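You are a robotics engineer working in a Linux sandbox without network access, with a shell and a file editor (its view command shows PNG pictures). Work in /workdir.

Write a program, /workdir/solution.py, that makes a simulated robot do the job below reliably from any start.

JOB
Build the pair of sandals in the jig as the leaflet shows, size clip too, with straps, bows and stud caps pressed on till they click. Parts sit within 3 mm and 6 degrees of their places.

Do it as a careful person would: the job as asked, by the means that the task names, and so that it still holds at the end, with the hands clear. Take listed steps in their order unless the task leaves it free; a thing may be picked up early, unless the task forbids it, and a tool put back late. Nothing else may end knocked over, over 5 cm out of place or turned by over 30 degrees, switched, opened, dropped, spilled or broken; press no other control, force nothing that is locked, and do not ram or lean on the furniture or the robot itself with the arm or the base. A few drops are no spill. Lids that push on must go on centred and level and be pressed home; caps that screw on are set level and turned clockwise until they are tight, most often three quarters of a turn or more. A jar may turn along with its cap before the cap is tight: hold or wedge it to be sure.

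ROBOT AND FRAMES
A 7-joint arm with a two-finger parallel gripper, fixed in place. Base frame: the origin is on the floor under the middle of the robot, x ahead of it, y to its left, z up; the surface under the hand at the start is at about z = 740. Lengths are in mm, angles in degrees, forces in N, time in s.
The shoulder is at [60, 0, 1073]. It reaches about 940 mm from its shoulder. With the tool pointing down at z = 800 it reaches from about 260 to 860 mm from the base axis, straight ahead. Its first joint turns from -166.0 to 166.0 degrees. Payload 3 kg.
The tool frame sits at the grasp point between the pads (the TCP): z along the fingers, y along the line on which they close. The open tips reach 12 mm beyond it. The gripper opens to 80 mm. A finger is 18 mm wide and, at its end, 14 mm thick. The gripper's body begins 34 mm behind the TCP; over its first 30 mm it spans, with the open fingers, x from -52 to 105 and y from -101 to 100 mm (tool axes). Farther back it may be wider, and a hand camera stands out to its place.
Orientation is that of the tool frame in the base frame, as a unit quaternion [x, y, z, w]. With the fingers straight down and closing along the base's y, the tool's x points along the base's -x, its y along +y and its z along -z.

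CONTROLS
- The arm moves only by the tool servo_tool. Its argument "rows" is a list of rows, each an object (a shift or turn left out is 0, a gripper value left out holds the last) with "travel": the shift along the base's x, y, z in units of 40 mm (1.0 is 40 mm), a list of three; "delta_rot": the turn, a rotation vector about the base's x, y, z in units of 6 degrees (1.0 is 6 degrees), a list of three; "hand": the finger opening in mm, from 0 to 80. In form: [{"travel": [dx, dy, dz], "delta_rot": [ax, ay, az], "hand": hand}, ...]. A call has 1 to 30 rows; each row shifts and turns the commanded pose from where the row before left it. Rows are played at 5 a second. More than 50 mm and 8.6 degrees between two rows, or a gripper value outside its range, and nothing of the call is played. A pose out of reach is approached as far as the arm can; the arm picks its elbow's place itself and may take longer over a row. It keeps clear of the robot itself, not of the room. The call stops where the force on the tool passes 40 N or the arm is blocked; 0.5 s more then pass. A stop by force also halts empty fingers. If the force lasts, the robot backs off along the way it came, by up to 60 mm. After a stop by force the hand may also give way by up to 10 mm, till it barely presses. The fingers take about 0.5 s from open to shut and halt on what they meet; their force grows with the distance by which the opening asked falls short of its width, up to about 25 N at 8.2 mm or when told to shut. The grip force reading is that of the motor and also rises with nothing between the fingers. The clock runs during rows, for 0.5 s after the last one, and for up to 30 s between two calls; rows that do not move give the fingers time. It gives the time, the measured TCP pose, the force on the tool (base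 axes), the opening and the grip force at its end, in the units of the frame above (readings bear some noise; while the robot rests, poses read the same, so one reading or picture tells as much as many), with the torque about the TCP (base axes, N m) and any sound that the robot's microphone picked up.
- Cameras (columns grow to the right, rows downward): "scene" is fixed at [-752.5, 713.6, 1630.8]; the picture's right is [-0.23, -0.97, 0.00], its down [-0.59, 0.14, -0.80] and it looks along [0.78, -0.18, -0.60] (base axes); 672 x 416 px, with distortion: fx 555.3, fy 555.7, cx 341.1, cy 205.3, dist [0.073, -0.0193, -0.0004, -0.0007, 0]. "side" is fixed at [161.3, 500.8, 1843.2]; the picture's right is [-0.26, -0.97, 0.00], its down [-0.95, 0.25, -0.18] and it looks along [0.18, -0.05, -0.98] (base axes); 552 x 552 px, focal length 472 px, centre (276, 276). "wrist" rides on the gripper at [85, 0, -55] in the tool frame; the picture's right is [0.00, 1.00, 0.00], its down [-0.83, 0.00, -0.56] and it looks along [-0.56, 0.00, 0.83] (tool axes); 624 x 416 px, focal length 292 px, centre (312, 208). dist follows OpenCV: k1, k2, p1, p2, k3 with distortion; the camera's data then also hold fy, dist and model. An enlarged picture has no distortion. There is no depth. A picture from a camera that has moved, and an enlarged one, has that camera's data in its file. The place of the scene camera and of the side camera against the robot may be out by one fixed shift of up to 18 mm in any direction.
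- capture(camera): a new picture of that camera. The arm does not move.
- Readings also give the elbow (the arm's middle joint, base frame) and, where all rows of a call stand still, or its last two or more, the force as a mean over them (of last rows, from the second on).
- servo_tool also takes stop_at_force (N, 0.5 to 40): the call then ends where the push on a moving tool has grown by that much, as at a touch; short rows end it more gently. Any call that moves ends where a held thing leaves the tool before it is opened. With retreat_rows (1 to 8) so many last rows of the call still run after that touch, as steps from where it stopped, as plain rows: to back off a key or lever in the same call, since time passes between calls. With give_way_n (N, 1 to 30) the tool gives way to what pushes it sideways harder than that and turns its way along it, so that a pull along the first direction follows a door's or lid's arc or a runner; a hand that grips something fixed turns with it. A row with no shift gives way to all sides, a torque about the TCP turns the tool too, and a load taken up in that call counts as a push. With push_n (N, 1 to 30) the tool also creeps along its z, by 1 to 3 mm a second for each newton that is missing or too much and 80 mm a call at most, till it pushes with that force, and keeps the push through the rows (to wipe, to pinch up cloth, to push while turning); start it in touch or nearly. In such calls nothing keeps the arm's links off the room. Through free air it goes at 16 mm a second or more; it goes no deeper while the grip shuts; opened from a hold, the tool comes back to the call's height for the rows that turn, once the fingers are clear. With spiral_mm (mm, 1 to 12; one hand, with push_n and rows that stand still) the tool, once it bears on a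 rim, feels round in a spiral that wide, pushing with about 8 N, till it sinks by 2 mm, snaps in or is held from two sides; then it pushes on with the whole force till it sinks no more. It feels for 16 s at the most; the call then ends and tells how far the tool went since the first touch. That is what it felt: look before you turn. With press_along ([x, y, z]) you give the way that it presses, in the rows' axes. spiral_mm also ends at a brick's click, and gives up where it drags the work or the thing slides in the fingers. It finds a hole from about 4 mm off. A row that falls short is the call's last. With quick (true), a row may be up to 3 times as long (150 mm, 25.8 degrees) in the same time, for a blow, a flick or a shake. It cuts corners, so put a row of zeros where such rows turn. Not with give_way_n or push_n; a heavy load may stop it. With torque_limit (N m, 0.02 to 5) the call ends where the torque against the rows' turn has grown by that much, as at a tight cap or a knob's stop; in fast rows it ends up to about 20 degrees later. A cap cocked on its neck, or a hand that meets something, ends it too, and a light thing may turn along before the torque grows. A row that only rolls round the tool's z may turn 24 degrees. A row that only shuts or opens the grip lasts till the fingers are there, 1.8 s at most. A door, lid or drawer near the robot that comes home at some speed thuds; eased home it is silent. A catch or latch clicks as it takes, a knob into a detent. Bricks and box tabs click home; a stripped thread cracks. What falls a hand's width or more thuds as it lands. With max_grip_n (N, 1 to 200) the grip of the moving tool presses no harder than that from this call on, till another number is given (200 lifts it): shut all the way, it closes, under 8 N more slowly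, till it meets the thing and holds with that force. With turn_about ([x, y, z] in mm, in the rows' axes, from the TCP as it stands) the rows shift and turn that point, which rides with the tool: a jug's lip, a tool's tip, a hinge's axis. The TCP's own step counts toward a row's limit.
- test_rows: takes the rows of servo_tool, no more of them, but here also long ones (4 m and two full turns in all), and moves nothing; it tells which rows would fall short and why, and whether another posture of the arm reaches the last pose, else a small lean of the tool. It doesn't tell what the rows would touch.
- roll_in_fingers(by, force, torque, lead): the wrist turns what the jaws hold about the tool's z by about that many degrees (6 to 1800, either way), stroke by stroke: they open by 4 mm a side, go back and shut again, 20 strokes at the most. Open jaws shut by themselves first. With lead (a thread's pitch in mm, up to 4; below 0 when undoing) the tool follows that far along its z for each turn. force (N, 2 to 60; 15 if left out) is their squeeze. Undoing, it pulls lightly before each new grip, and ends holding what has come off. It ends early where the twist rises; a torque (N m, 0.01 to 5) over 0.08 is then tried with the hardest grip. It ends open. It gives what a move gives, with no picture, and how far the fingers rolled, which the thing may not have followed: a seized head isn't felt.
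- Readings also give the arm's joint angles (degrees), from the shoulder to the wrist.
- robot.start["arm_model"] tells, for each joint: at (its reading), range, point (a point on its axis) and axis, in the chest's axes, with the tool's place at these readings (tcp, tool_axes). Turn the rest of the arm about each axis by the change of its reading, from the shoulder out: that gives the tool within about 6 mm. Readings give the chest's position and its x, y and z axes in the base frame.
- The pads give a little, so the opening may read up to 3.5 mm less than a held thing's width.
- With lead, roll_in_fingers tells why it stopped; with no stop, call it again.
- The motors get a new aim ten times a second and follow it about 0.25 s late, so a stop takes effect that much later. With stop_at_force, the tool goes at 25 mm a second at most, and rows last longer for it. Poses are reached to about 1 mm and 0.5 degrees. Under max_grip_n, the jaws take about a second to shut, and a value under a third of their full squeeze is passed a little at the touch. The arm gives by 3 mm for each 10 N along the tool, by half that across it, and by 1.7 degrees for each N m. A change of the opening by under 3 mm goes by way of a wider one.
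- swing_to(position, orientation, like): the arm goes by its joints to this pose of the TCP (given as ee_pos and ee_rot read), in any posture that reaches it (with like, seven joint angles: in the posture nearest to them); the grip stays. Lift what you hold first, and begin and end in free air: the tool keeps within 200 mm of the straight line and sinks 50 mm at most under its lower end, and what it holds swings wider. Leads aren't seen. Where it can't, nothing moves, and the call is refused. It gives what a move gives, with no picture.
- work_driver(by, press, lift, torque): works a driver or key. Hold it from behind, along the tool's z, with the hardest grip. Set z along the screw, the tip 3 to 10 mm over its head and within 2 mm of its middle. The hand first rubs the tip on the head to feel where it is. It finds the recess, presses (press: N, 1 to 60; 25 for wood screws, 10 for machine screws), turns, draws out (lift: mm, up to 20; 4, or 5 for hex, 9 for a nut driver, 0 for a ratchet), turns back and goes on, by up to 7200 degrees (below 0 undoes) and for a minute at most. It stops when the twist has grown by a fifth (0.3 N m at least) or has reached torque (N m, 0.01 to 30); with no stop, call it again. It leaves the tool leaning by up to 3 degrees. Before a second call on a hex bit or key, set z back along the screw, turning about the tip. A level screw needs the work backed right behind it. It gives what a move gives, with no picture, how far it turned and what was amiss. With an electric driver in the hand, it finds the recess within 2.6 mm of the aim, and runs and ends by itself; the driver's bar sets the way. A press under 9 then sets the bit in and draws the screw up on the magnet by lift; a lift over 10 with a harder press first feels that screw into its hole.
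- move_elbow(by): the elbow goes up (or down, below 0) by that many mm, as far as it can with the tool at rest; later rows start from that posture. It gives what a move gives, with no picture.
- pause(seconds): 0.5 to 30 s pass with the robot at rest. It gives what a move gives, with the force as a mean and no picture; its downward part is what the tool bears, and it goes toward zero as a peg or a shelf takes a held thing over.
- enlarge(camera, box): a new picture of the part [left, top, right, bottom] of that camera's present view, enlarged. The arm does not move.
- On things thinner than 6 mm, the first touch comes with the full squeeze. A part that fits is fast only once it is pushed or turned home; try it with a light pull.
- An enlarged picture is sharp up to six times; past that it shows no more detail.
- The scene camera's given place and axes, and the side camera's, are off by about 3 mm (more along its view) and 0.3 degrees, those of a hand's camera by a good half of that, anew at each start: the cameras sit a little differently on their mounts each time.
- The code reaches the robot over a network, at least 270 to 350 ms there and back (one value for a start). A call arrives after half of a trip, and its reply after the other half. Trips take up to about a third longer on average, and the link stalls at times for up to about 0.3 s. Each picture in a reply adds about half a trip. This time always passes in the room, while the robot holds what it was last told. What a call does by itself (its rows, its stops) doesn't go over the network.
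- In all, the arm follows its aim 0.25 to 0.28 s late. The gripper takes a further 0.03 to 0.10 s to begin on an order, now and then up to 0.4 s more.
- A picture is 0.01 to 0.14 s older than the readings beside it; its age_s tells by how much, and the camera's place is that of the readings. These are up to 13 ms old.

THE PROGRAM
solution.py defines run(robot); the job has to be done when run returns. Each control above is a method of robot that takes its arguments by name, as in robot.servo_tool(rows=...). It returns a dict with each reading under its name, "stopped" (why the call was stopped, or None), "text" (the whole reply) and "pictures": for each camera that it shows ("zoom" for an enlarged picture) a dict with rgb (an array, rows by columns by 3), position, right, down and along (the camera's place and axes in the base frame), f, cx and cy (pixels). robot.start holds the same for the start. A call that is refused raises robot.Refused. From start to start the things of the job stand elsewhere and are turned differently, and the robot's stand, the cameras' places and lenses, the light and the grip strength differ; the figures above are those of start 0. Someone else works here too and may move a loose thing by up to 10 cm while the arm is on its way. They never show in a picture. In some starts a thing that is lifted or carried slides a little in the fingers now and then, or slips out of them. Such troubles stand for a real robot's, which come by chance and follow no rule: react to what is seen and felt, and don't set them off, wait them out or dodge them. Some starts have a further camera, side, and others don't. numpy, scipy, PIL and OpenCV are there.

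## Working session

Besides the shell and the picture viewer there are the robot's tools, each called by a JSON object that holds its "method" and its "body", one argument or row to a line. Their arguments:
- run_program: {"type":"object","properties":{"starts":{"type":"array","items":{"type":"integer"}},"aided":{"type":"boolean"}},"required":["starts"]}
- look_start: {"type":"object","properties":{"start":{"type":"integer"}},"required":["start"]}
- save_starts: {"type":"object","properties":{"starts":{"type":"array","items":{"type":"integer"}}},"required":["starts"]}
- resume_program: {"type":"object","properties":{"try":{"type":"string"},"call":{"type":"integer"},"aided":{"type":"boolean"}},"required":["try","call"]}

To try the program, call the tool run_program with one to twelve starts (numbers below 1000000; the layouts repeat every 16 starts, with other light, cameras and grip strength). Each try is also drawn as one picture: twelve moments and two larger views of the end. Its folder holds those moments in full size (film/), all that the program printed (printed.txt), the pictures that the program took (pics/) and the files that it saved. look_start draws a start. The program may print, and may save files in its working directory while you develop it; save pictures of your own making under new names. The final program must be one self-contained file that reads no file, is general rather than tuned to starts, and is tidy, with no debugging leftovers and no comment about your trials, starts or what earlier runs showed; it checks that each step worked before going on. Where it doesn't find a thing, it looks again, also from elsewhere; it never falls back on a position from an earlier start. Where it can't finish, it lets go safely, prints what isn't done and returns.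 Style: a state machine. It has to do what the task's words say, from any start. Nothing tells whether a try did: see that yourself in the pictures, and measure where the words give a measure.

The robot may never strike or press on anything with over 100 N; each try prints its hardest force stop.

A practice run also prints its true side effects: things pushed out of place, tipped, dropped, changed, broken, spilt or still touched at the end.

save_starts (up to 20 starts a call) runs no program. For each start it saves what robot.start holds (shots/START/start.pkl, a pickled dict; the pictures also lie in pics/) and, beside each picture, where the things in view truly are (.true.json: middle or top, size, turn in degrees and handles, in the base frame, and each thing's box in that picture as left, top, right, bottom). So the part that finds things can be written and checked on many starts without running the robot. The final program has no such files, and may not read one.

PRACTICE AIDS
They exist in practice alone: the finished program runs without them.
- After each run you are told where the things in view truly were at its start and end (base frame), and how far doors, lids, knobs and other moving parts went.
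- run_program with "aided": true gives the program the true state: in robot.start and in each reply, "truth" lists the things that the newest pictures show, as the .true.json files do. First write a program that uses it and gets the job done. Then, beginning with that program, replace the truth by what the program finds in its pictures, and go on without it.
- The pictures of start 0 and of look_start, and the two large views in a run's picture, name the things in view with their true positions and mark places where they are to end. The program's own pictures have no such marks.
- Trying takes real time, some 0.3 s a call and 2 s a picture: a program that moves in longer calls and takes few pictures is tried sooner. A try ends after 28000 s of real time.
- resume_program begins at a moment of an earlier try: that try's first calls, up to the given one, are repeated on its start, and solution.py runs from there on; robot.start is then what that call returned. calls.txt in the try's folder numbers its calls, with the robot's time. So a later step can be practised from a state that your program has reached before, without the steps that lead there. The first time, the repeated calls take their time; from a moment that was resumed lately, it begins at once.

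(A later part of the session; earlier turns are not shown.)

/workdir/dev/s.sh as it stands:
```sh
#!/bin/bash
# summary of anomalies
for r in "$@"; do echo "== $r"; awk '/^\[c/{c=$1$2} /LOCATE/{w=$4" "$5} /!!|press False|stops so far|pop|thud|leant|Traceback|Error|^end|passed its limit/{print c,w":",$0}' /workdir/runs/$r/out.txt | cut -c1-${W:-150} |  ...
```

{"method": "run_program", "body": {
  "starts": [32,34,35,38,43,45,46,47],
  "aided": true
}}

```text
start 32: the program ran to its end; ended at 1397 s after 799 calls; force stops 0; side effects: none; picture: runs/023_start32/film.png
truly, at the start (base frame, mm): rubber outsole middle [377.0, 278.0, 772.0], turned -51.0 degrees; cork midsole middle [43.0, 601.0, 766.0], turned -44.0 degrees; pink footbed middle [490.0, 138.0, 762.0], turned -51.0 degrees; rubber outsole middle [107.0, 539.0, 772.0], turned -44.0 degrees; cork midsole middle [434.0, 208.0, 766.0], turned -51.0 degrees; pink footbed middle [-23.0, 664.0, 762.0], turned -44.0 degrees; size clip middle [171.0, 356.0, 747.0], turned 12.0 degrees; heel strap middle [341.0, 639.0, 748.0], turned 24.0 degrees; instep strap middle [165.0, 698.0, 774.0], turned -45.0 degrees; toe strap middle [280.0, 817.0, 762.0], turned -109.0 degrees; pink bow middle [-26.0, 514.0, 745.0], turned -176.0 degrees; gold stud cap middle [-103.0, 587.0, 746.0], turned -131.0 degrees; heel strap middle [703.0, 394.0, 748.0], turned -115.0 degrees; instep strap middle [525.0, 337.0, 774.0], turned -45.0 degrees; toe strap middle [533.0, 435.0, 762.0], turned -71.0 degrees; pink bow middle [460.0, 513.0, 745.0], turned -60.0 degrees
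truly, at the end (base frame, mm): rubber outsole middle [263.0, 500.0, 764.0], turned -45.0 degrees; cork midsole middle [263.0, 500.0, 765.0], turned -44.0 degrees; pink footbed middle [263.0, 500.0, 773.0], turned -44.0 degrees; rubber outsole middle [331.0, 432.0, 764.0], turned -45.0 degrees; cork midsole middle [331.0, 431.0, 765.0], turned -45.0 degrees; pink footbed middle [331.0, 431.0, 773.0], turned -45.0 degrees; size clip middle [211.0, 446.0, 810.0], turned 136.0 degrees; heel strap middle [224.0, 461.0, 788.0], turned -44.0 degrees; instep strap middle [261.0, 499.0, 790.0], turned -45.0 degrees; toe strap middle [356.0, 456.0, 784.0], turned -45.0 degrees; pink bow middle [356.0, 456.0, 808.0], turned 134.0 degrees; gold stud cap middle [261.0, 499.0, 821.0], turned -133.0 degrees; heel strap middle [292.0, 392.0, 788.0], turned -45.0 degrees; instep strap middle [329.0, 430.0, 790.0], turned -46.0 degrees; toe strap middle [287.0, 526.0, 784.0], turned -44.0 degrees; pink bow middle [287.0, 526.0, 808.0], turned -45.0 degrees
Both sandals are built.

start 34: the program ran to its end; ended at 1466 s after 851 calls; force stops 0; side effects: none; picture: runs/023_start34/film.png
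truly, at the start (base frame, mm): rubber outsole middle [650.0, 194.0, 772.0], turned -50.0 degrees; cork midsole middle [314.0, 547.0, 766.0], turned -44.0 degrees; pink footbed middle [767.0, 56.0, 762.0], turned -50.0 degrees; rubber outsole middle [379.0, 485.0, 772.0], turned -44.0 degrees; cork midsole middle [709.0, 125.0, 766.0], turned -50.0 degrees; pink footbed middle [248.0, 609.0, 762.0], turned -44.0 degrees; size clip middle [701.0, 541.0, 747.0], turned 15.0 degrees; heel strap middle [509.0, 671.0, 748.0], turned -74.0 degrees; instep strap middle [451.0, 630.0, 774.0], turned -44.0 degrees; toe strap middle [257.0, 428.0, 762.0], turned 58.0 degrees; pink bow middle [485.0, 232.0, 745.0], turned -130.0 degrees; gold stud cap middle [598.0, 242.0, 746.0], turned -146.0 degrees; heel strap middle [818.0, 398.0, 748.0], turned 146.0 degrees; instep strap middle [792.0, 257.0, 774.0], turned -45.0 degrees; toe strap middle [875.0, 328.0, 762.0], turned -66.0 degrees; pink bow middle [409.0, 385.0, 745.0], turned 75.0 degrees
truly, at the end (base frame, mm): rubber outsole middle [546.0, 430.0, 764.0], turned -46.0 degrees; cork midsole middle [546.0, 430.0, 765.0], turned -46.0 degrees; pink footbed middle [546.0, 430.0, 773.0], turned -46.0 degrees; rubber outsole middle [613.0, 361.0, 764.0], turned -46.0 degrees; cork midsole middle [613.0, 362.0, 765.0], turned -46.0 degrees; pink footbed middle [613.0, 362.0, 773.0], turned -46.0 degrees; size clip middle [490.0, 377.0, 810.0], turned 135.0 degrees; heel strap middle [506.0, 392.0, 788.0], turned -46.0 degrees; instep strap middle [544.0, 429.0, 790.0], turned -47.0 degrees; toe strap middle [571.0, 454.0, 784.0], turned 134.0 degrees; pink bow middle [571.0, 454.0, 808.0], turned -46.0 degrees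; gold stud cap middle [544.0, 429.0, 821.0], turned 149.0 degrees; heel strap middle [574.0, 323.0, 788.0], turned -47.0 degrees; instep strap middle [612.0, 360.0, 790.0], turned -46.0 degrees; toe strap middle [638.0, 386.0, 784.0], turned -46.0 degrees; pink bow middle [638.0, 386.0, 808.0], turned 135.0 degrees
Both sandals are built.

start 35: the program ran to its end; ended at 1429 s after 809 calls; force stops 0; side effects: none; picture: runs/023_start35/film.png
truly, at the start (base frame, mm): rubber outsole middle [538.0, 320.0, 772.0], turned -44.0 degrees; cork midsole middle [182.0, 594.0, 766.0], turned -43.0 degrees; pink footbed middle [668.0, 195.0, 762.0], turned -44.0 degrees; rubber outsole middle [248.0, 534.0, 772.0], turned -43.0 degrees; cork midsole middle [603.0, 258.0, 766.0], turned -44.0 degrees; pink footbed middle [116.0, 655.0, 762.0], turned -43.0 degrees; size clip middle [476.0, 238.0, 747.0], turned 115.0 degrees; heel strap middle [383.0, 713.0, 748.0], turned 134.0 degrees; instep strap middle [298.0, 726.0, 774.0], turned -46.0 degrees; toe strap middle [499.0, 699.0, 762.0], turned 155.0 degrees; pink bow middle [411.0, 322.0, 745.0], turned -37.0 degrees; gold stud cap middle [309.0, 402.0, 746.0], turned -149.0 degrees; heel strap middle [679.0, 507.0, 748.0], turned -117.0 degrees; instep strap middle [721.0, 370.0, 774.0], turned -44.0 degrees; toe strap middle [744.0, 438.0, 762.0], turned -10.0 degrees; pink bow middle [349.0, 356.0, 745.0], turned 113.0 degrees
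truly, at the end (base frame, mm): rubber outsole middle [440.0, 535.0, 764.0], turned -45.0 degrees; cork midsole middle [440.0, 534.0, 765.0], turned -45.0 degrees; pink footbed middle [440.0, 534.0, 773.0], turned -45.0 degrees; rubber outsole middle [507.0, 467.0, 764.0], turned -46.0 degrees; cork midsole middle [507.0, 467.0, 765.0], turned -46.0 degrees; pink footbed middle [507.0, 467.0, 773.0], turned -46.0 degrees; size clip middle [386.0, 480.0, 810.0], turned 135.0 degrees; heel strap middle [468.0, 428.0, 788.0], turned -46.0 degrees; instep strap middle [438.0, 533.0, 790.0], turned -45.0 degrees; toe strap middle [464.0, 559.0, 784.0], turned 135.0 degrees; pink bow middle [532.0, 491.0, 808.0], turned -46.0 degrees; gold stud cap middle [506.0, 465.0, 821.0], turned -172.0 degrees; heel strap middle [400.0, 495.0, 788.0], turned -45.0 degrees; instep strap middle [506.0, 465.0, 790.0], turned -45.0 degrees; toe strap middle [532.0, 491.0, 784.0], turned -46.0 degrees; pink bow middle [464.0, 559.0, 808.0], turned 135.0 degrees
Both sandals are built.

start 38: the program ran to its end; ended at 1328 s after 775 calls; force stops 0; side effects: none; picture: runs/023_start38/film.png
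truly, at the start (base frame, mm): rubber outsole middle [603.0, 256.0, 772.0], turned -44.0 degrees; cork midsole middle [312.0, 543.0, 766.0], turned -46.0 degrees; pink footbed middle [732.0, 131.0, 762.0], turned -44.0 degrees; rubber outsole middle [374.0, 478.0, 772.0], turned -46.0 degrees; cork midsole middle [667.0, 194.0, 766.0], turned -44.0 degrees; pink footbed middle [249.0, 608.0, 762.0], turned -46.0 degrees; size clip middle [592.0, 99.0, 747.0], turned 107.0 degrees; heel strap middle [572.0, 608.0, 748.0], turned 40.0 degrees; instep strap middle [419.0, 651.0, 774.0], turned -41.0 degrees; toe strap middle [623.0, 560.0, 762.0], turned 127.0 degrees; pink bow middle [482.0, 299.0, 745.0], turned -56.0 degrees; gold stud cap middle [210.0, 498.0, 746.0], turned 88.0 degrees; heel strap middle [648.0, 465.0, 755.0], turned -65.0 degrees; instep strap middle [767.0, 314.0, 774.0], turned -46.0 degrees; toe strap middle [897.0, 300.0, 762.0], turned -10.0 degrees; pink bow middle [845.0, 365.0, 745.0], turned 94.0 degrees
truly, at the end (base frame, mm): rubber outsole middle [512.0, 465.0, 764.0], turned -45.0 degrees; cork midsole middle [512.0, 465.0, 765.0], turned -45.0 degrees; pink footbed middle [512.0, 465.0, 773.0], turned -45.0 degrees; rubber outsole middle [578.0, 398.0, 764.0], turned -44.0 degrees; cork midsole middle [579.0, 398.0, 765.0], turned -44.0 degrees; pink footbed middle [579.0, 398.0, 773.0], turned -44.0 degrees; size clip middle [458.0, 412.0, 810.0], turned 135.0 degrees; heel strap middle [540.0, 359.0, 788.0], turned -44.0 degrees; instep strap middle [511.0, 464.0, 790.0], turned -45.0 degrees; toe strap middle [537.0, 490.0, 784.0], turned -46.0 degrees; pink bow middle [537.0, 490.0, 808.0], turned -46.0 degrees; gold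 stud cap middle [511.0, 464.0, 821.0], turned 66.0 degrees; heel strap middle [473.0, 426.0, 788.0], turned -45.0 degrees; instep strap middle [577.0, 397.0, 790.0], turned -44.0 degrees; toe strap middle [603.0, 423.0, 784.0], turned 136.0 degrees; pink bow middle [603.0, 423.0, 808.0], turned -45.0 degrees
Both sandals are built.

start 43: the program ran to its end; ended at 1326 s after 751 calls; force stops 0; side effects: none; picture: runs/023_start43/film.png
truly, at the start (base frame, mm): rubber outsole middle [496.0, 303.0, 772.0], turned -50.0 degrees; cork midsole middle [160.0, 573.0, 766.0], turned -40.0 degrees; pink footbed middle [611.0, 164.0, 762.0], turned -50.0 degrees; rubber outsole middle [228.0, 515.0, 772.0], turned -40.0 degrees; cork midsole middle [553.0, 234.0, 766.0], turned -50.0 degrees; pink footbed middle [91.0, 632.0, 762.0], turned -40.0 degrees; size clip middle [248.0, 434.0, 747.0], turned 34.0 degrees; heel strap middle [418.0, 704.0, 748.0], turned -52.0 degrees; instep strap middle [306.0, 680.0, 774.0], turned -40.0 degrees; toe strap middle [510.0, 595.0, 762.0], turned -113.0 degrees; pink bow middle [381.0, 305.0, 745.0], turned 79.0 degrees; gold stud cap middle [576.0, 522.0, 746.0], turned 119.0 degrees; heel strap middle [754.0, 342.0, 748.0], turned 66.0 degrees; instep strap middle [657.0, 346.0, 774.0], turned -45.0 degrees; toe strap middle [636.0, 472.0, 762.0], turned 90.0 degrees; pink bow middle [328.0, 385.0, 745.0], turned 110.0 degrees
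truly, at the end (base frame, mm): rubber outsole middle [406.0, 500.0, 764.0], turned -45.0 degrees; cork midsole middle [406.0, 500.0, 765.0], turned -45.0 degrees; pink footbed middle [406.0, 500.0, 773.0], turned -45.0 degrees; rubber outsole middle [472.0, 433.0, 764.0], turned -45.0 degrees; cork midsole middle [472.0, 434.0, 765.0], turned -45.0 degrees; pink footbed middle [472.0, 434.0, 773.0], turned -45.0 degrees; size clip middle [352.0, 447.0, 810.0], turned 136.0 degrees; heel strap middle [367.0, 461.0, 788.0], turned -44.0 degrees; instep strap middle [404.0, 499.0, 790.0], turned -45.0 degrees; toe strap middle [430.0, 525.0, 784.0], turned -45.0 degrees; pink bow middle [430.0, 525.0, 808.0], turned 135.0 degrees; gold stud cap middle [404.0, 499.0, 821.0], turned 117.0 degrees; heel strap middle [434.0, 394.0, 788.0], turned -45.0 degrees; instep strap middle [471.0, 432.0, 790.0], turned -44.0 degrees; toe strap middle [497.0, 459.0, 784.0], turned -45.0 degrees; pink bow middle [497.0, 459.0, 808.0], turned 136.0 degrees
Both sandals are built.

start 45: the program ran to its end; ended at 1215 s after 690 calls; force stops 0; side effects: none; picture: runs/023_start45/film.png
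truly, at the start (base frame, mm): rubber outsole middle [512.0, 214.0, 772.0], turned -49.0 degrees; cork midsole middle [202.0, 517.0, 766.0], turned -43.0 degrees; pink footbed middle [630.0, 78.0, 762.0], turned -49.0 degrees; rubber outsole middle [267.0, 455.0, 772.0], turned -43.0 degrees; cork midsole middle [571.0, 146.0, 766.0], turned -49.0 degrees; pink footbed middle [136.0, 578.0, 762.0], turned -43.0 degrees; size clip middle [560.0, 519.0, 747.0], turned 4.0 degrees; heel strap middle [303.0, 737.0, 748.0], turned -44.0 degrees; instep strap middle [311.0, 626.0, 774.0], turned -40.0 degrees; toe strap middle [404.0, 714.0, 762.0], turned 11.0 degrees; pink bow middle [368.0, 214.0, 745.0], turned 41.0 degrees; gold stud cap middle [515.0, 507.0, 746.0], turned -29.0 degrees; heel strap middle [313.0, 372.0, 755.0], turned 169.0 degrees; instep strap middle [684.0, 302.0, 774.0], turned -35.0 degrees; toe strap middle [406.0, 157.0, 762.0], turned 143.0 degrees; pink bow middle [140.0, 384.0, 745.0], turned -125.0 degrees
truly, at the end (base frame, mm): rubber outsole middle [405.0, 430.0, 764.0], turned -46.0 degrees; cork midsole middle [406.0, 430.0, 765.0], turned -46.0 degrees; pink footbed middle [406.0, 430.0, 773.0], turned -46.0 degrees; rubber outsole middle [471.0, 363.0, 764.0], turned -45.0 degrees; cork midsole middle [471.0, 363.0, 765.0], turned -45.0 degrees; pink footbed middle [471.0, 363.0, 773.0], turned -45.0 degrees; size clip middle [352.0, 377.0, 810.0], turned -46.0 degrees; heel strap middle [433.0, 324.0, 788.0], turned -45.0 degrees; instep strap middle [404.0, 429.0, 790.0], turned -46.0 degrees; toe strap middle [431.0, 454.0, 784.0], turned 135.0 degrees; pink bow middle [431.0, 454.0, 808.0], turned 135.0 degrees; gold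 stud cap middle [404.0, 429.0, 821.0], turned -178.0 degrees; heel strap middle [366.0, 391.0, 788.0], turned -46.0 degrees; instep strap middle [470.0, 362.0, 790.0], turned -45.0 degrees; toe strap middle [496.0, 388.0, 784.0], turned 135.0 degrees; pink bow middle [496.0, 388.0, 808.0], turned 136.0 degrees
Both sandals are built.

start 46: the program ran to its end; ended at 1609 s after 926 calls; force stops 0; side effects: none; picture: runs/023_start46/film.png
truly, at the start (base frame, mm): rubber outsole middle [265.0, 323.0, 772.0], turned -45.0 degrees; cork midsole middle [-29.0, 683.0, 766.0], turned -44.0 degrees; pink footbed middle [392.0, 196.0, 762.0], turned -45.0 degrees; rubber outsole middle [36.0, 621.0, 772.0], turned -44.0 degrees; cork midsole middle [328.0, 260.0, 766.0], turned -45.0 degrees; pink footbed middle [-95.0, 745.0, 762.0], turned -44.0 degrees; size clip middle [354.0, 571.0, 747.0], turned -54.0 degrees; heel strap middle [251.0, 642.0, 755.0], turned -40.0 degrees; instep strap middle [130.0, 810.0, 774.0], turned -27.0 degrees; toe strap middle [64.0, 479.0, 762.0], turned -26.0 degrees; pink bow middle [-26.0, 538.0, 745.0], turned 55.0 degrees; gold stud cap middle [361.0, 661.0, 746.0], turned 111.0 degrees; heel strap middle [585.0, 444.0, 748.0], turned -14.0 degrees; instep strap middle [433.0, 411.0, 774.0], turned -46.0 degrees; toe strap middle [516.0, 275.0, 762.0], turned -123.0 degrees; pink bow middle [391.0, 521.0, 745.0], turned -36.0 degrees
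truly, at the end (base frame, mm): rubber outsole middle [193.0, 572.0, 764.0], turned -45.0 degrees; cork midsole middle [193.0, 572.0, 765.0], turned -45.0 degrees; pink footbed middle [193.0, 572.0, 773.0], turned -45.0 degrees; rubber outsole middle [261.0, 503.0, 764.0], turned -45.0 degrees; cork midsole middle [261.0, 503.0, 765.0], turned -44.0 degrees; pink footbed middle [261.0, 503.0, 773.0], turned -44.0 degrees; size clip middle [140.0, 519.0, 810.0], turned 136.0 degrees; heel strap middle [154.0, 533.0, 788.0], turned -44.0 degrees; instep strap middle [192.0, 571.0, 790.0], turned 135.0 degrees; toe strap middle [218.0, 597.0, 784.0], turned -45.0 degrees; pink bow middle [286.0, 528.0, 808.0], turned 136.0 degrees; gold stud cap middle [260.0, 502.0, 822.0], turned 148.0 degrees; heel strap middle [223.0, 464.0, 788.0], turned -44.0 degrees; instep strap middle [260.0, 502.0, 792.0], turned 136.0 degrees; toe strap middle [286.0, 528.0, 784.0], turned -44.0 degrees; pink bow middle [218.0, 597.0, 808.0], turned -45.0 degrees
Not done: a part that came loose and did not click again

start 47: the program ran to its end; ended at 1299 s after 737 calls; force stops 0; side effects: none; picture: runs/023_start47/film.png
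truly, at the start (base frame, mm): rubber outsole middle [524.0, 241.0, 772.0], turned -41.0 degrees; cork midsole middle [219.0, 544.0, 766.0], turned -36.0 degrees; pink footbed middle [660.0, 123.0, 762.0], turned -41.0 degrees; rubber outsole middle [291.0, 491.0, 772.0], turned -36.0 degrees; cork midsole middle [592.0, 182.0, 766.0], turned -41.0 degrees; pink footbed middle [146.0, 597.0, 762.0], turned -36.0 degrees; size clip middle [354.0, 270.0, 747.0], turned -143.0 degrees; heel strap middle [384.0, 721.0, 748.0], turned 78.0 degrees; instep strap middle [345.0, 648.0, 774.0], turned -44.0 degrees; toe strap middle [304.0, 788.0, 762.0], turned -127.0 degrees; pink bow middle [335.0, 333.0, 745.0], turned -127.0 degrees; gold stud cap middle [130.0, 462.0, 746.0], turned 32.0 degrees; heel strap middle [600.0, 358.0, 756.0], turned 139.0 degrees; instep strap middle [721.0, 331.0, 774.0], turned -27.0 degrees; toe strap middle [605.0, 500.0, 762.0], turned 161.0 degrees; pink bow middle [387.0, 242.0, 745.0], turned -140.0 degrees
truly, at the end (base frame, mm): rubber outsole middle [439.0, 465.0, 764.0], turned -45.0 degrees; cork midsole middle [439.0, 466.0, 765.0], turned -45.0 degrees; pink footbed middle [439.0, 466.0, 773.0], turned -45.0 degrees; rubber outsole middle [508.0, 397.0, 764.0], turned -45.0 degrees; cork midsole middle [508.0, 396.0, 765.0], turned -45.0 degrees; pink footbed middle [508.0, 396.0, 773.0], turned -45.0 degrees; size clip middle [385.0, 413.0, 810.0], turned -44.0 degrees; heel strap middle [469.0, 357.0, 788.0], turned -45.0 degrees; instep strap middle [438.0, 465.0, 790.0], turned -45.0 degrees; toe strap middle [533.0, 421.0, 784.0], turned -45.0 degrees; pink bow middle [464.0, 491.0, 808.0], turned -44.0 degrees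; gold stud cap middle [506.0, 395.0, 821.0], turned 8.0 degrees; heel strap middle [400.0, 427.0, 788.0], turned -45.0 degrees; instep strap middle [506.0, 395.0, 790.0], turned -45.0 degrees; toe strap middle [464.0, 491.0, 784.0], turned 134.0 degrees; pink bow middle [533.0, 421.0, 808.0], turned -46.0 degrees
Both sandals are built.
```

```bash
cd /workdir && W=140 N=10 dev/s.sh $(cd runs; ls -d 023_*)
```

```text
== 023_start32
[c48v21] left outsole: !! The toe strap is not where it was seen.
[c621v163] left stud: !! The stud cap has moved.
[c652v169] left stud:   press False 8-0 aim -0.7,-0.7,8.1/0.2,-0.1,-0.4 end 0.5,-1.1,4/0.2,-0.1,-0.2
[c652v169] left stud:   press False 8-0 aim -0.1,-0.2,8.1/0.1,-0.1,0.2 end -1.9,-0.8,3.8/0.1,-0.1,0.2
[c652v169] left stud:   press False 8-0 aim -0.5,-1.2,7.4/-0.4,-0.2,-0.4 end 0.7,-1.5,3.8/-0.4,-0.2,-0.4
[c695v177] right stud: !! The stud cap is not where it was seen.
[c798v208] left size: !! Both sandals are built.
[c798v208] left size: end 914s calls 799
== 023_start34
[c538v141] left bow: !! The bow has moved.
[c578v150] right bow: !! The bow is not where it was seen.
[c627v168] right bow:   press False 7-0 aim 0.3,-0.4,8.5/0,-0.2,0.1 end 1.1,0.9,4.4/0,-0.2,0.1
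[c627v168] right bow:   press False 7-0 aim 0.4,-0.2,8.1/-0.4,0.2,-0.3 end 1,0.5,4.2/-0.4,0.2,-0.3
[c627v168] right bow:   press False 7-0 aim -0.5,1.6,8.2/0,-0.2,0.1 end 0.2,3,4.4/0.1,-0.1,0.1
[c627v168] right bow:   press False 7-0 aim 0.2,-0.8,8.8/0.1,-0.1,0.1 end 0.5,-2.2,4.4/0.1,-0.1,0.1
[c627v168] right bow:   press False 7-0 aim 1.6,-0.4,8/-0.4,0.2,-0.1 end 1.9,-0.7,4.4/-0.4,0.2,-0.1
[c706v186] left stud:   press False 8-0 aim 0.1,0.1,7.7/-0.2,0.1,-0.1 end 0.5,0.6,4.3/-0.2,0.1,-0.1
[c755v197] right stud:   press False 9-0 aim 0.5,0,8.3/-0.1,-0.2,-0.1 end 0.5,-0.6,4.6/-0.1,-0.1,-0.1
[c850v219] left size: !! Both sandals are built.
== 023_start35
[c594v148] right bow:   press False 7-0 aim 0.3,0.7,8.6/0.1,0,-0.2 end 1.6,1.4,4.2/0.1,0,-0.2
[c733v181] left size: !! The size clip has moved.
[c739v182] left size: !! The size clip is not where it was seen.
[c787v200] left size:   press False 10-0 aim 0.2,0.3,14.1/0.2,0,0.1 end -0.3,1.4,10.4/0.2,0.1,0.1
[c808v206] left size: !! Both sandals are built.
[c808v206] left size: end 968s calls 809
== 023_start38
[c289v83] left toe:     c294 {'heard': 'pop'} F -1.2,0.4,1 w 51.6
[c315v88] right toe: !! The toe strap is not where it was seen.
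[c774v201] left size: !! Both sandals are built.
[c774v201] left size: end 890s calls 775
== 023_start43
[c750v187] left size: !! Both sandals are built.
[c750v187] left size: end 888s calls 751
== 023_start45
[c689v179] left size: !! Both sandals are built.
[c689v179] left size: end 765s calls 690
== 023_start46
[c139v40] right outsole:   press False 0-0 aim -1,-0.4,5.8/0.1,0.2,-0.2 end 1.3,-3,1.6/0.5,0.6,-0.9
[c369v98] right toe:     c375 {'heard': 'pop'} F -0.3,0.6,-0.4 w 63.4
[c381v101] right toe:     c388 {'heard': 'pop'} F -0.4,0,0.1 w 36.9
[c472v118] right instep:     c477 spiral [-1.9, 0.5, -13.9] pop it sank and bears again, or is held fr F -0.1,0.2,0.1 w 44.6
[c472v118] right instep:     c480 {'heard': 'pop'} F 0.2,0.7,-0.3 w 55.3
[c486v121] right instep:     c503 {'heard': 'pop'} F 0,-0.1,-0.8 w 36.9
[c486v121] right instep:     c505 {'heard': 'pop'} F 1,0.7,-0.4 w 36.9
[c486v121] right instep:     c531 {'heard': 'pop'} F 0,0.1,-0.1 w 21.9
[c486v121] right instep:     c534 {'heard': 'pop'} F -0.6,0.6,0 w 21.9
[c717v159] left bow:   press False 13-8 aim 0.4,0.4,8.1/-0.1,0.1,-0.2 end 1.2,-0.5,3.9/-0.1,0.1,-0.2
== 023_start47
[c582v149] left stud: !! The stud cap has moved.
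[c638v160] right stud: !! The stud cap is not where it was seen.
[c717v186] left size:   press False 10-0 aim -0.5,0.1,14.4/0,0.1,0.2 end 0.1,-0.3,9.3/0,0.1,0.2
[c736v192] left size: !! Both sandals are built.
[c736v192] left size: end 859s calls 737
```

```bash
cd /workdir && ls && wc -l src/*.py && cat src/e_machine.py
```

```text
build.py
dev
pics
runs
shots
solution.py
src
src_015
src_017
start0
t0.py
t1.py
t2.py
   392 src/a_shapes.py
   446 src/b_vision.py
   454 src/c_plan.py
   202 src/d_hand.py
   491 src/e_machine.py
   135 src/z_debug.py
  2120 total

# ---------------------------------------------------------------- the state machine

class State(Enum):
    FIND_JIG = auto()
    CALIBRATE = auto()
    SURVEY = auto()
    CHOOSE = auto()
    LOCATE = auto()
    PICK = auto()
    LAY_DOWN = auto()
    CARRY = auto()
    INSERT = auto()
    VERIFY = auto()
    PRESS_HOME = auto()
    RECOVER = auto()
    PARK = auto()
    DONE = auto()


def describe(step):
    return f"{'left' if step.side == LEFT else 'right'} {step.shape.name}"


def report(*words):
    print(*words)


class Builder:
    """One method for each state; each does its work and gives the next state."""

    TABLE = 740.
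    GOOD_FIT = .45
    TRIES_PER_STEP = 18
    CALIBRATION_VIEWS = ((0, 30, 0, 400), (-70, 5, 24, 300), (-60, 34, -22, 260), (0, 0, -26, 280), (0, 5, 26, 280),
                         (0, 30, 0, 240), (75, 34, 22, 260), (80, 5, -24, 300), (150, 30, 0, 330))
    NUDGES = ((0, 0), (0, 0), (0, 1.3), (0, -1.3), (1.3, 0), (-1.3, 0), (0, 0))

    def __init__(self, robot):
        self.robot, self.hand = robot, Hand(robot)
        self.bench = None
        self.loose, self.built, self.misses, self.unchecked = [], {}, [], []
        self.part = self.sighted = self.hold = self.pinched = self.in_hand = None
        self.to_seat = False
        self.tries = self.surveys = self.troubles = self.most_built = self.unheard = 0

    def run(self, state):
        while state is not State.DONE:
            try:
                state = getattr(self, state.name.lower())()
            except (Trouble, self.robot.Refused) as trouble:
                report(f'{state.name.lower()}: {trouble}')
                self.troubles += 1
                state = State.DONE if state is State.PARK else State.RECOVER if self.troubles < 40 else State.PARK
        left = [describe(step) for step in STEPS if (step.shape, step.side) not in self.built]
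        if self.unheard + self.clicks_owed > 0:
            left.append('a part that came loose and did not click again')
        report('Not done: ' + ', '.join(left) if left else 'Both sandals are built.')

    # ------------------------------------------------------------ what is known

    @property
    def step(self):
        return next((step for step in STEPS if (step.shape, step.side) not in self.built), None)

    @property
    def clicking(self):
        """The steps done so far whose parts click home."""
        return [step for step in STEPS if step.clicks and (step.shape, step.side) in self.built]

    @property
    def clicks_owed(self):
        """How many of the parts that stand in their places are, by ear, not fast."""
        return len(self.clicking) - self.hand.snaps + self.hand.pops - self.unheard

    def seat(self, step):
        """Where a step's part belongs, by the last sight of the part that takes it."""
        if step.host is JIG:
            return self.bench.jig @ step.seat
        if (step.host, step.side) in self.built:
            return self.built[step.host, step.side].frame @ step.seat
        return self.seat(next(s for s in STEPS if s.shape is step.host and s.side == step.side)) @ step.seat

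    def is_seated(self, step, frame):
        """Whether a step's part, lying so, is in its place. A stack of soles has some play in its pocket."""
        seat = self.seat(step)
        distance, angle = step.shape.apart(frame, seat)
        if not step.shape.side:
            return distance < 3 and angle < 8 if step.clicks else distance < 2 and angle < 5
        ends = apply(inv(seat) @ frame, [(0, -PIN_Y, 0), (0, PIN_Y, 0)])
        level = ends[:, 2].max() < 2 and np.ptp(ends[:, 2]) < 1.1
        return level and norm(ends.mean(0)[:2]) < (2.2 if step.host is JIG else 4.5) and angle < 4

    def terrain(self, without=None):
        parts = [part for part in [*self.loose, *self.built.values()] if part is not without]
        return Terrain(self.bench, self.hand.arm, parts)

    def planner(self):
        shape = self.part.shape
        step = min((step for step in STEPS if step.shape is shape), key=lambda step: (shape, step.side) in self.built)
        return Planner(self.terrain(self.part), shape, self.seat(step), self.hand.can_reach)

    def lookalikes(self, part):
        """The solids of other things that a part's outline could be mixed up with."""
        return solids_of(other for other in self.built.values()
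                         if other is not part and other.shape.colour == part.shape.colour)

    def views_of(self, point, radius, count, part=None):
        hand, terrain, views = self.hand, self.terrain(), []
        for tool in hand.viewpoints(point, radius, count, self.terrain(part), self.tries - 1):
            hand.travel(tool, terrain)
            hand.spread(80)
            views.append(hand.look(point, radius))
        return views

    # ------------------------------------------------------------ getting to know the bench

    def find_jig(self):
        hand = self.hand
        first = hand.arm.bearing(hand.frame[:3, 3])
        hand.spread(80)
        hand.rise(max(self.TABLE + 380 - hand.frame[2, 3], 1), 38)
        views = []
        for bearing in first + np.array([0, 35, -35, 70, -70, 105, -105]):
            camera = hand.arm.shoulder * (1, 1, 0) + apply(turn(z=bearing), (450, 0, self.TABLE + 500))
            hand.follow(hand.arm.sweep(hand.frame, hand.aiming(camera, bearing, 18))[1:])
            views.append(hand.look())
            pixels = np.vstack([view.rgb[view.layer('open') > 0][::7] for view in views])
            bright = cv2.threshold(pixels[:, 0].copy(), 0, 1, cv2.THRESH_OTSU)[0]
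            hand.eye.table_colour = np.median(pixels[pixels[:, 0] > bright], axis=0)
            match = find_jig(views[-1], self.TABLE)
            if match and match.score > .6 and sample(views[-1].layer('open'), views[-1].project(match.frame[:3, 3])):
                self.bench = Bench(match.frame)
                return State.CALIBRATE
        self.tries += 1
        return State.FIND_JIG if self.tries < 2 else State.PARK

    def calibrate(self):
        hand, jig, terrain, views = self.hand, self.bench.jig, self.terrain(), []
        middle = apply(jig, (0, 0, JIG_TOP))
        bearing = hand.arm.bearing(middle)
        for spin, pitch, aside, distance in self.CALIBRATION_VIEWS:
            sight = apply(turn(z=bearing + spin) @ DOWN @ turn(y=pitch + 10 - 34) @ turn(x=aside), UP)
            hand.travel(hand.within_reach(hand.aiming(middle - distance * sight, bearing + spin, pitch)), terrain)
            views.append(hand.look(middle, 150 if views else 400))
        strips = apply(jig, np.column_stack(grid(range(-90, 91, 4), [*range(-200, -120, 4), *range(120, 160, 4)], 0)))
        pixels = views[0].project(strips)
        pixels = pixels[sample(views[0].layer('open'), pixels, False) > 0]
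        hand.eye.table_colour = np.median(sample(views[0].rgb, pixels), axis=0)
        jig = calibrate(hand.eye, jig, views)
        if refine(JIG, jig, views, LEVEL, 1).score < .6:
            hand.eye.mount, self.bench = np.eye(4), None
            raise Trouble('the jig does not fit its pictures')
        self.bench = Bench(jig)
        return State.SURVEY

    def survey(self):
        """Looks over the whole bench, from other places each time, and lists the loose parts."""
        hand, bench, terrain, views = self.hand, self.bench, self.terrain(), []
        dx, dy, height = [(0, 0, 330), (40, -35, 350), (-45, 25, 310)][self.surveys % 3]
        stations = [(-330, -170, 20), (-110, -200, 20), (110, -150, 20), (330, -200, 20),
                    (420, 100, 15), (280, 20, 10), (110, -20, 10), (-90, 40, 10), (-250, 110, 15), (-380, -10, 10)]
        for x, y, pitch in stations:
            tool = hand.aiming(np.array([x + dx, y + dy, height]), 90, pitch)
            hand.travel(hand.within_reach(bench.jig @ tool), terrain)
            hand.spread(80)
            views.append(hand.look())
        self.surveys += 1
        self.tries += 1
        bench.chart_table(views)
        before, self.loose = self.loose, []
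        for family in FAMILIES:
            wanted = sum(step.shape in family and (step.shape, step.side) not in self.built for step in STEPS)
            if not wanted:
                continue
            search = Search(views, bench, self.lookalikes(Part(family[0], None)))
            matches = search.find(family, 3)
            parts = [Part(match.shape, match.frame) for match in sorted(matches, key=self.doubt)]
            for part in list(filter(bench.bears, parts))[:wanted]:
                same = [old for old in before if old.shape in family and norm(old.middle - part.middle) < 5]
                part.hemmed_in = part.shape.small and bench.near_jig(part)
                self.loose.append(same[0] if same and same[0].sure else part)
        bench.chart_fixtures(views, [*self.loose, *self.built.values()])
        return State.CHOOSE

    def doubt(self, match):
        """A match counts for less far from the jig, and where a close look has found nothing."""
        middle = match.shape.middle(match.frame)
        remoteness = max(norm(middle - self.bench.jig[:3, 3]) - 430, 0) / 600
        return remoteness + .2 * sum(norm(middle - miss) < 20 for miss in self.misses) - match.score

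    # ------------------------------------------------------------ picking

    def choose(self):
        """Takes the next step's part, after any that is in the way or that the sandals would shut in."""
        step, sighted, self.sighted = self.step, self.sighted, None
        if self.unchecked:
            return State.VERIFY
        if self.clicks_owed > 0:
            return State.PRESS_HOME
        if step is None or self.tries > self.TRIES_PER_STEP:
            return State.PARK
        kin = [part for part in self.loose
               if part.shape is step.shape or part.shape in family_of(step.shape) and not part.sure]
        if not kin:
            return State.SURVEY
        wanted = min(kin, key=lambda part: (part.failures + 1.5 * (part.shape is not step.shape), part is not sighted,
                                            norm(part.middle - self.seat(step)[:3, 3])))
        if wanted is sighted and self.is_seated(step, wanted.frame) and wanted.failures < 2:
            self.loose.remove(wanted)
            self.count_in(wanted, clicked=False)
            return State.VERIFY
        in_way = [part for part in self.loose if part is not wanted and part.failures < 2
                  and (self.bench.on_jig(part) or wanted.failures > 1 and self.crowds(part, wanted)
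                       or part.hemmed_in and step.shape is TOE_STRAP)]
        self.to_seat = not in_way
        self.part = in_way[0] if in_way else wanted
        return State.PICK if self.part is sighted else State.LOCATE

    @staticmethod
    def crowds(part, other):
        return not part.shape.side and norm(part.middle - other.middle) < part.shape.radius + other.shape.radius + 25

    def locate(self):
        """Looks at the chosen part closely, to learn what it is and just how it lies."""
        part = self.part
        self.tries += 1
        views = self.views_of(part.middle, part.shape.radius + 14, 3, part)
        search = Search(views, self.bench, self.lookalikes(part))
        match = max((search.match(shape, part.middle, 36 if shape.small else 4) for shape in family_of(part.shape)),
                    key=lambda match: match.score)
        if match.score < self.GOOD_FIT:
            report(f'The {part.shape.name} is not where it was seen.')
            part.sure = False
            self.misses.append(part.middle)
            return State.SURVEY
        self.sighted = part if norm(match.shape.middle(match.frame) - part.middle) < 10 else None
        part.shape, part.frame, part.sure = match.shape, match.frame, True
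        if part.hemmed_in:
            finished = Terrain(self.bench, self.hand.arm, [Part(step.shape, self.seat(step)) for step in STEPS])
            part.hemmed_in = len(Planner(finished, part.shape, None, None).any_grips(part.frame)) < 4
        return State.CHOOSE

    def pick(self):
        hand, part, shape = self.hand, self.part, self.part.shape
        grip, self.to_seat = self.planner().choose(shape.levelled(part.frame), self.to_seat)
        part.failures += 1
        if grip is None:
            report(f'There is no way to grip the {shape.name} as it lies.')
            return State.CHOOSE
        self.hold, way = grip.hold, way_out(grip.tool)
        tips = apply(grip.tool, Terrain.fingers(grip.hold.opening))[:, 2].min()
        above = pose(way * (apply(part.frame, shape.corners)[:, 2].max() + 8 - tips) / way[2])
        hand.spread(grip.hold.opening)
        hand.travel(above @ grip.tool, self.terrain())
        hand.settle(above @ grip.tool)
        view = hand.look(part.middle, shape.radius + 10)
        if refine(shape, part.frame, [view], [.3] * 6, 1, [view.clear_of(self.lookalikes(part))]).score < .25:
            report(f'The {shape.name} has moved.')
            return State.CHOOSE
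        if hand.follow([pose(way * 3) @ grip.tool], 4, guard=6) or not hand.close_in(grip.tool):
            raise Trouble('the fingers met something')
        if not hand.pinch(grip.hold.width):
            hand.spread(grip.hold.opening)
            raise Trouble('the fingers did not get the part')
        self.pinched = self.in_hand = self.centred(inv(hand.frame) @ grip.tool @ inv(grip.grasp))
        self.loose.remove(part)
        if hand.rise(16, 3, guard=14):
            hand.spread(grip.hold.opening)
            raise Trouble('the part does not come free')
        return State.CARRY if self.to_seat else State.LAY_DOWN

    def centred(self, in_hand):
        """A part's pose in the tool frame once the pads have squared and centred it."""
        axis = (in_hand @ turn(z=self.hold.spin))[:3, 1]
        point = apply(in_hand, self.hold.point)
        return shift(y=-point[1]) @ about(point, turn(*tipping(axis, np.array([0, np.sign(axis[1]), 0])))) @ in_hand

    def measure_in_hand(self):
        """Looks how the part sits between the fingers; it may have slid or swung since the last look."""
        hand, shape = self.hand, self.part.shape
        view = hand.look(shape.middle(hand.frame @ self.in_hand), shape.radius + 8)
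        clear = [view.clear_of(self.lookalikes(self.part), fingers=not shape.small)]

        def fit(in_hand, spread, reach):
            return refine(shape, view.tool @ in_hand, [view], spread, reach, clear, view.tool[:3, :3])

        point = apply(self.in_hand, self.hold.point)
        sight = unit((point - CAMERA[:3, 3]) * (1, 0, 1))
        ways = [np.cross(sight, (0, 1, 0))] + [sight] * (not shape.small)
        shifted = [self.in_hand] + [pose(length * way) @ self.in_hand for way in ways for length in (-4, 4)]
        swung = [about(point, turn(y=angle)) @ self.in_hand for angle in (-30, -12, 0, 12, 30)]
        best = fit(self.pinched, (.1, .4, .1, .3, .25, .7), 1.5)
        slide = .2 if shape.small else 2
        for starts, swing, margin in ((shifted, .25, .08), (swung, 6, .25 if shape is CAP else .1)):
            spread = (slide, .4, slide, .4, swing, .8)
            slid = max((fit(start, spread, 4) for start in starts), key=lambda match: match.score)
            if slid.score > best.score + margin:
                best = slid
        if best.score > .3:
            self.in_hand = inv(view.tool) @ best.frame

    def carry_to(self, tool):
        self.hand.travel(tool, self.terrain(), apply(self.in_hand, self.part.shape.skin))

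    def lay_down(self):
        """Lays the held part on a free piece of table, to be gripped anew."""
        hand, part = self.hand, self.part
        self.measure_in_hand()
        tool = self.planner().lay_down([Grip(0, self.hold, hand.frame, inv(self.in_hand))])[2]
        if tool is None:
            tool = part.frame @ inv(self.in_hand)
        frame = tool @ self.in_hand
        try:
            self.carry_to(shift(z=14) @ tool)
            self.measure_in_hand()
            tool = frame @ inv(self.in_hand)
            hand.follow([shift(z=10) @ tool], 5, guard=6)
            hand.follow([shift(z=-1) @ tool], 1, guard=3)
        except Blocked:
            hand.follow([shift(z=-15) @ hand.frame], 1, guard=3)
        part.frame = hand.frame @ self.in_hand
        self.loose.append(part)
        self.let_go()
        part.failures = 0
        return State.CHOOSE

    def let_go(self):
        self.hand.spread(self.hold.opening)
        self.hand.rise(30)

    # ------------------------------------------------------------ seating

    def carry(self):
        """Brings the part over its seat, if the grip still allows it to be seated."""
        self.measure_in_hand()
        tool = self.planner().seated_tool(inv(self.in_hand), self.hold, 1.5)
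        if tool is None:
            return State.LAY_DOWN
        self.carry_to(shift(z=self.step.depth + 12) @ tool)
        return State.INSERT

    def insert(self):
        """Lines the part up by sight and puts it in; where it won't go, lifts it and lines it up again."""
        hand, step, planner, snaps = self.hand, self.step, self.planner(), self.hand.snaps
        seat, self.unchecked = self.seat(step), [step.side]
        for attempt, nudge in enumerate(self.NUDGES, 1):
            self.measure_in_hand()
            tool = step.shape.twin_nearest(seat @ shift(*nudge), hand.frame @ self.in_hand) @ inv(self.in_hand)
            if np.isinf(planner.pressing_costs(tool[None], self.hold, 2.5)[0]):
                break
            hand.settle(shift(z=step.depth + 4) @ tool)
            home = tool[2, 3]
            if self.set_on(home, attempt == len(self.NUDGES)) if step.shape.small else self.press_in(home):
                if step.shape is CLIP:
                    hand.settle(pose(seat[:3, 0] * self.astray(step)) @ hand.frame)
                self.part.frame = hand.frame @ self.in_hand
                self.count_in(self.part, hand.snaps > snaps)
                self.let_go()
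                return State.VERIFY
            hand.follow([hand.at_height(home + step.depth + 8)], 3, guard=14)
        return State.LAY_DOWN

    def astray(self, step):
        """How far the held part has yet to go across the sandal to be in the middle of its seat."""
        return -(inv(self.seat(step)) @ self.hand.frame @ self.in_hand)[0, 3]

    def press_in(self, home):
        """Pushes a sole or strap down and, where it rides up, feels round; tells whether it went home."""
        hand, step, snaps = self.hand, self.step, self.hand.snaps
        touch, force = (3, 8) if step.clicks else (6, 10)

        def is_home():
            return hand.snaps > snaps if step.clicks else hand.frame[2, 3] < home + .45 * min(step.depth, 4)

        hand.follow([hand.at_height(home - 4)], 1, guard=touch)
        if not is_home() and hand.frame[2, 3] > home + 1.3:
            hand.push(force - 2, circling=True)
        if not is_home() and hand.frame[2, 3] < home + .7 * step.depth:
            hand.push(force)
        return is_home()

    def set_on(self, home, circling):
        """Lowers a small part over its stud or band and tells whether it went on.

        It is not pressed while it is held, for the hand would then wrench the strap under it.
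        """
        hand = self.hand

        def is_on():
            return hand.frame[2, 3] < home + 2.5

        for guard in (2.4, 4):
            if not is_on():
                hand.follow([hand.at_height(home + 1.2)], 1, guard=guard)
        if circling and not is_on():
            hand.push(4, circling=True)
        return is_on()

    def count_in(self, part, clicked):
        """Takes the present step for done, till a look at the sandal says otherwise."""
        step = self.step
        self.built[step.shape, step.side], part.clicked = part, clicked
        self.unchecked = [step.side, -step.side] if step is STEPS[-1] else [step.side]

    def verify(self):
        """Looks at a sandal: are its parts in their places, and just where do they stand now?"""
        side = self.unchecked.pop(0)
        views = self.views_of(apply(self.bench.jig @ POCKET[side], (0, -3, 28)), 84, 2)
        steps = [step for step in STEPS if step.side == side and (step.shape, side) in self.built]
        soles = [step for step in steps if step.shape.side]
        for step in steps[max(len(soles) - 1, 0):]:
            shape, part, seat = step.shape, self.built[step.shape, side], self.seat(step)
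            in_front = solids_of(other for other in self.built.values() if other is not part and not other.shape.side
                                 and (not shape.small or other.shape.colour == shape.colour))
            spread = (1, 1, .5, .3, .3, 1) if shape.side else (.3, .3, .2, 1, 1, 2)
            match = refine(shape, seat, views, spread, 4 if shape.side else 2, [view.clear_of(in_front) for view in views])
            seated = match.score > .35 and self.is_seated(step, match.frame)
            part.frame = match.frame if seated else seat
            if seated and shape.side:
                self.square_up(soles, match.frame)
            if not (seated or part.clicked and match.score > .15 or any(other.host is shape for other in steps)):
                report(f'The {describe(step)} is not in its place.')
                self.loose.append(self.built.pop((shape, side)))
        if len(self.built) > self.most_built:
            self.most_built, self.tries = len(self.built), 0
        return State.CHOOSE

    def square_up(self, soles, top):
        """Notes a stack of soles as lying level in its pocket, right under the pose of the top one."""
        local = self.bench.to_jig @ top
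        frame = self.bench.jig @ shift(*local[:2, 3]) @ turn(z=np.degrees(np.arctan2(local[1, 0], local[0, 0])))
        for step in soles:
            frame = frame @ shift(z=step.seat[2, 3])
            self.built[step.shape, step.side].frame = frame

    def press_home(self):
        """Presses on one part after another with the fingertips, till all that were loose have clicked."""
        def unlikeliness(key):
            part = self.built[key]
            return part.clicked, norm((part.middle - self.hand.popped_at)[:2]) + 45 * part.shape.small

        keys = sorted(((step.shape, step.side) for step in self.clicking), key=unlikeliness)
        unclicked = [key for key in keys if not self.built[key].clicked]
        for shape, side in 2 * (unclicked if len(unclicked) >= self.clicks_owed else keys):
            if self.clicks_owed > 0:
                self.unchecked = list({side, *self.unchecked})
                self.press_on(self.built[shape, side])
        for key in unclicked:
            if self.clicks_owed > 0 and not self.built[key].clicked:
                report(f'The {key[0].name} does not click.')
                self.built[key].failures = 2
                self.loose.append(self.built.pop(key))
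        self.unheard += max(self.clicks_owed, 0)
        return State.VERIFY

    def press_on(self, part):
        hand, snaps = self.hand, self.hand.snaps
        tools = part.frame @ shift(z=part.shape.corners[:, 2].max() + 18) @ turn(z=np.array([-90, 90])) @ DOWN
        tool = tools[hand.arm.strain(tools).argmin()]
        hand.spread(part.shape.shoulders)
        hand.travel(tool, self.terrain())
        hand.settle(tool)
        if hand.follow([shift(z=-20) @ hand.frame], 1, guard=2.4) and hand.snaps == snaps:
            hand.push(6)
        part.clicked |= hand.snaps > snaps
        hand.rise(30)

    # ------------------------------------------------------------ ending

    def recover(self):
        """After trouble: frees the hand and looks at everything afresh."""
        hand = self.hand
        hand.rise(40, 6, guard=20)
        if hand.held_width:
            return State.LAY_DOWN
        return State.FIND_JIG if self.bench is None else State.SURVEY if self.surveys else State.CALIBRATE

    def park(self):
        hand = self.hand
        if hand.held_width:
            hand.follow([shift(z=self.bench.table - hand.frame[2, 3]) @ hand.frame], 2, guard=3)
            self.let_go()
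        if self.bench:
            clear = self.bench.jig @ hand.aiming(np.array([0, -230, 330]), 90, 0)
            hand.travel(hand.within_reach(clear), self.terrain())
        return State.DONE


def run(robot):
    Builder(robot).run(State.FIND_JIG)
```

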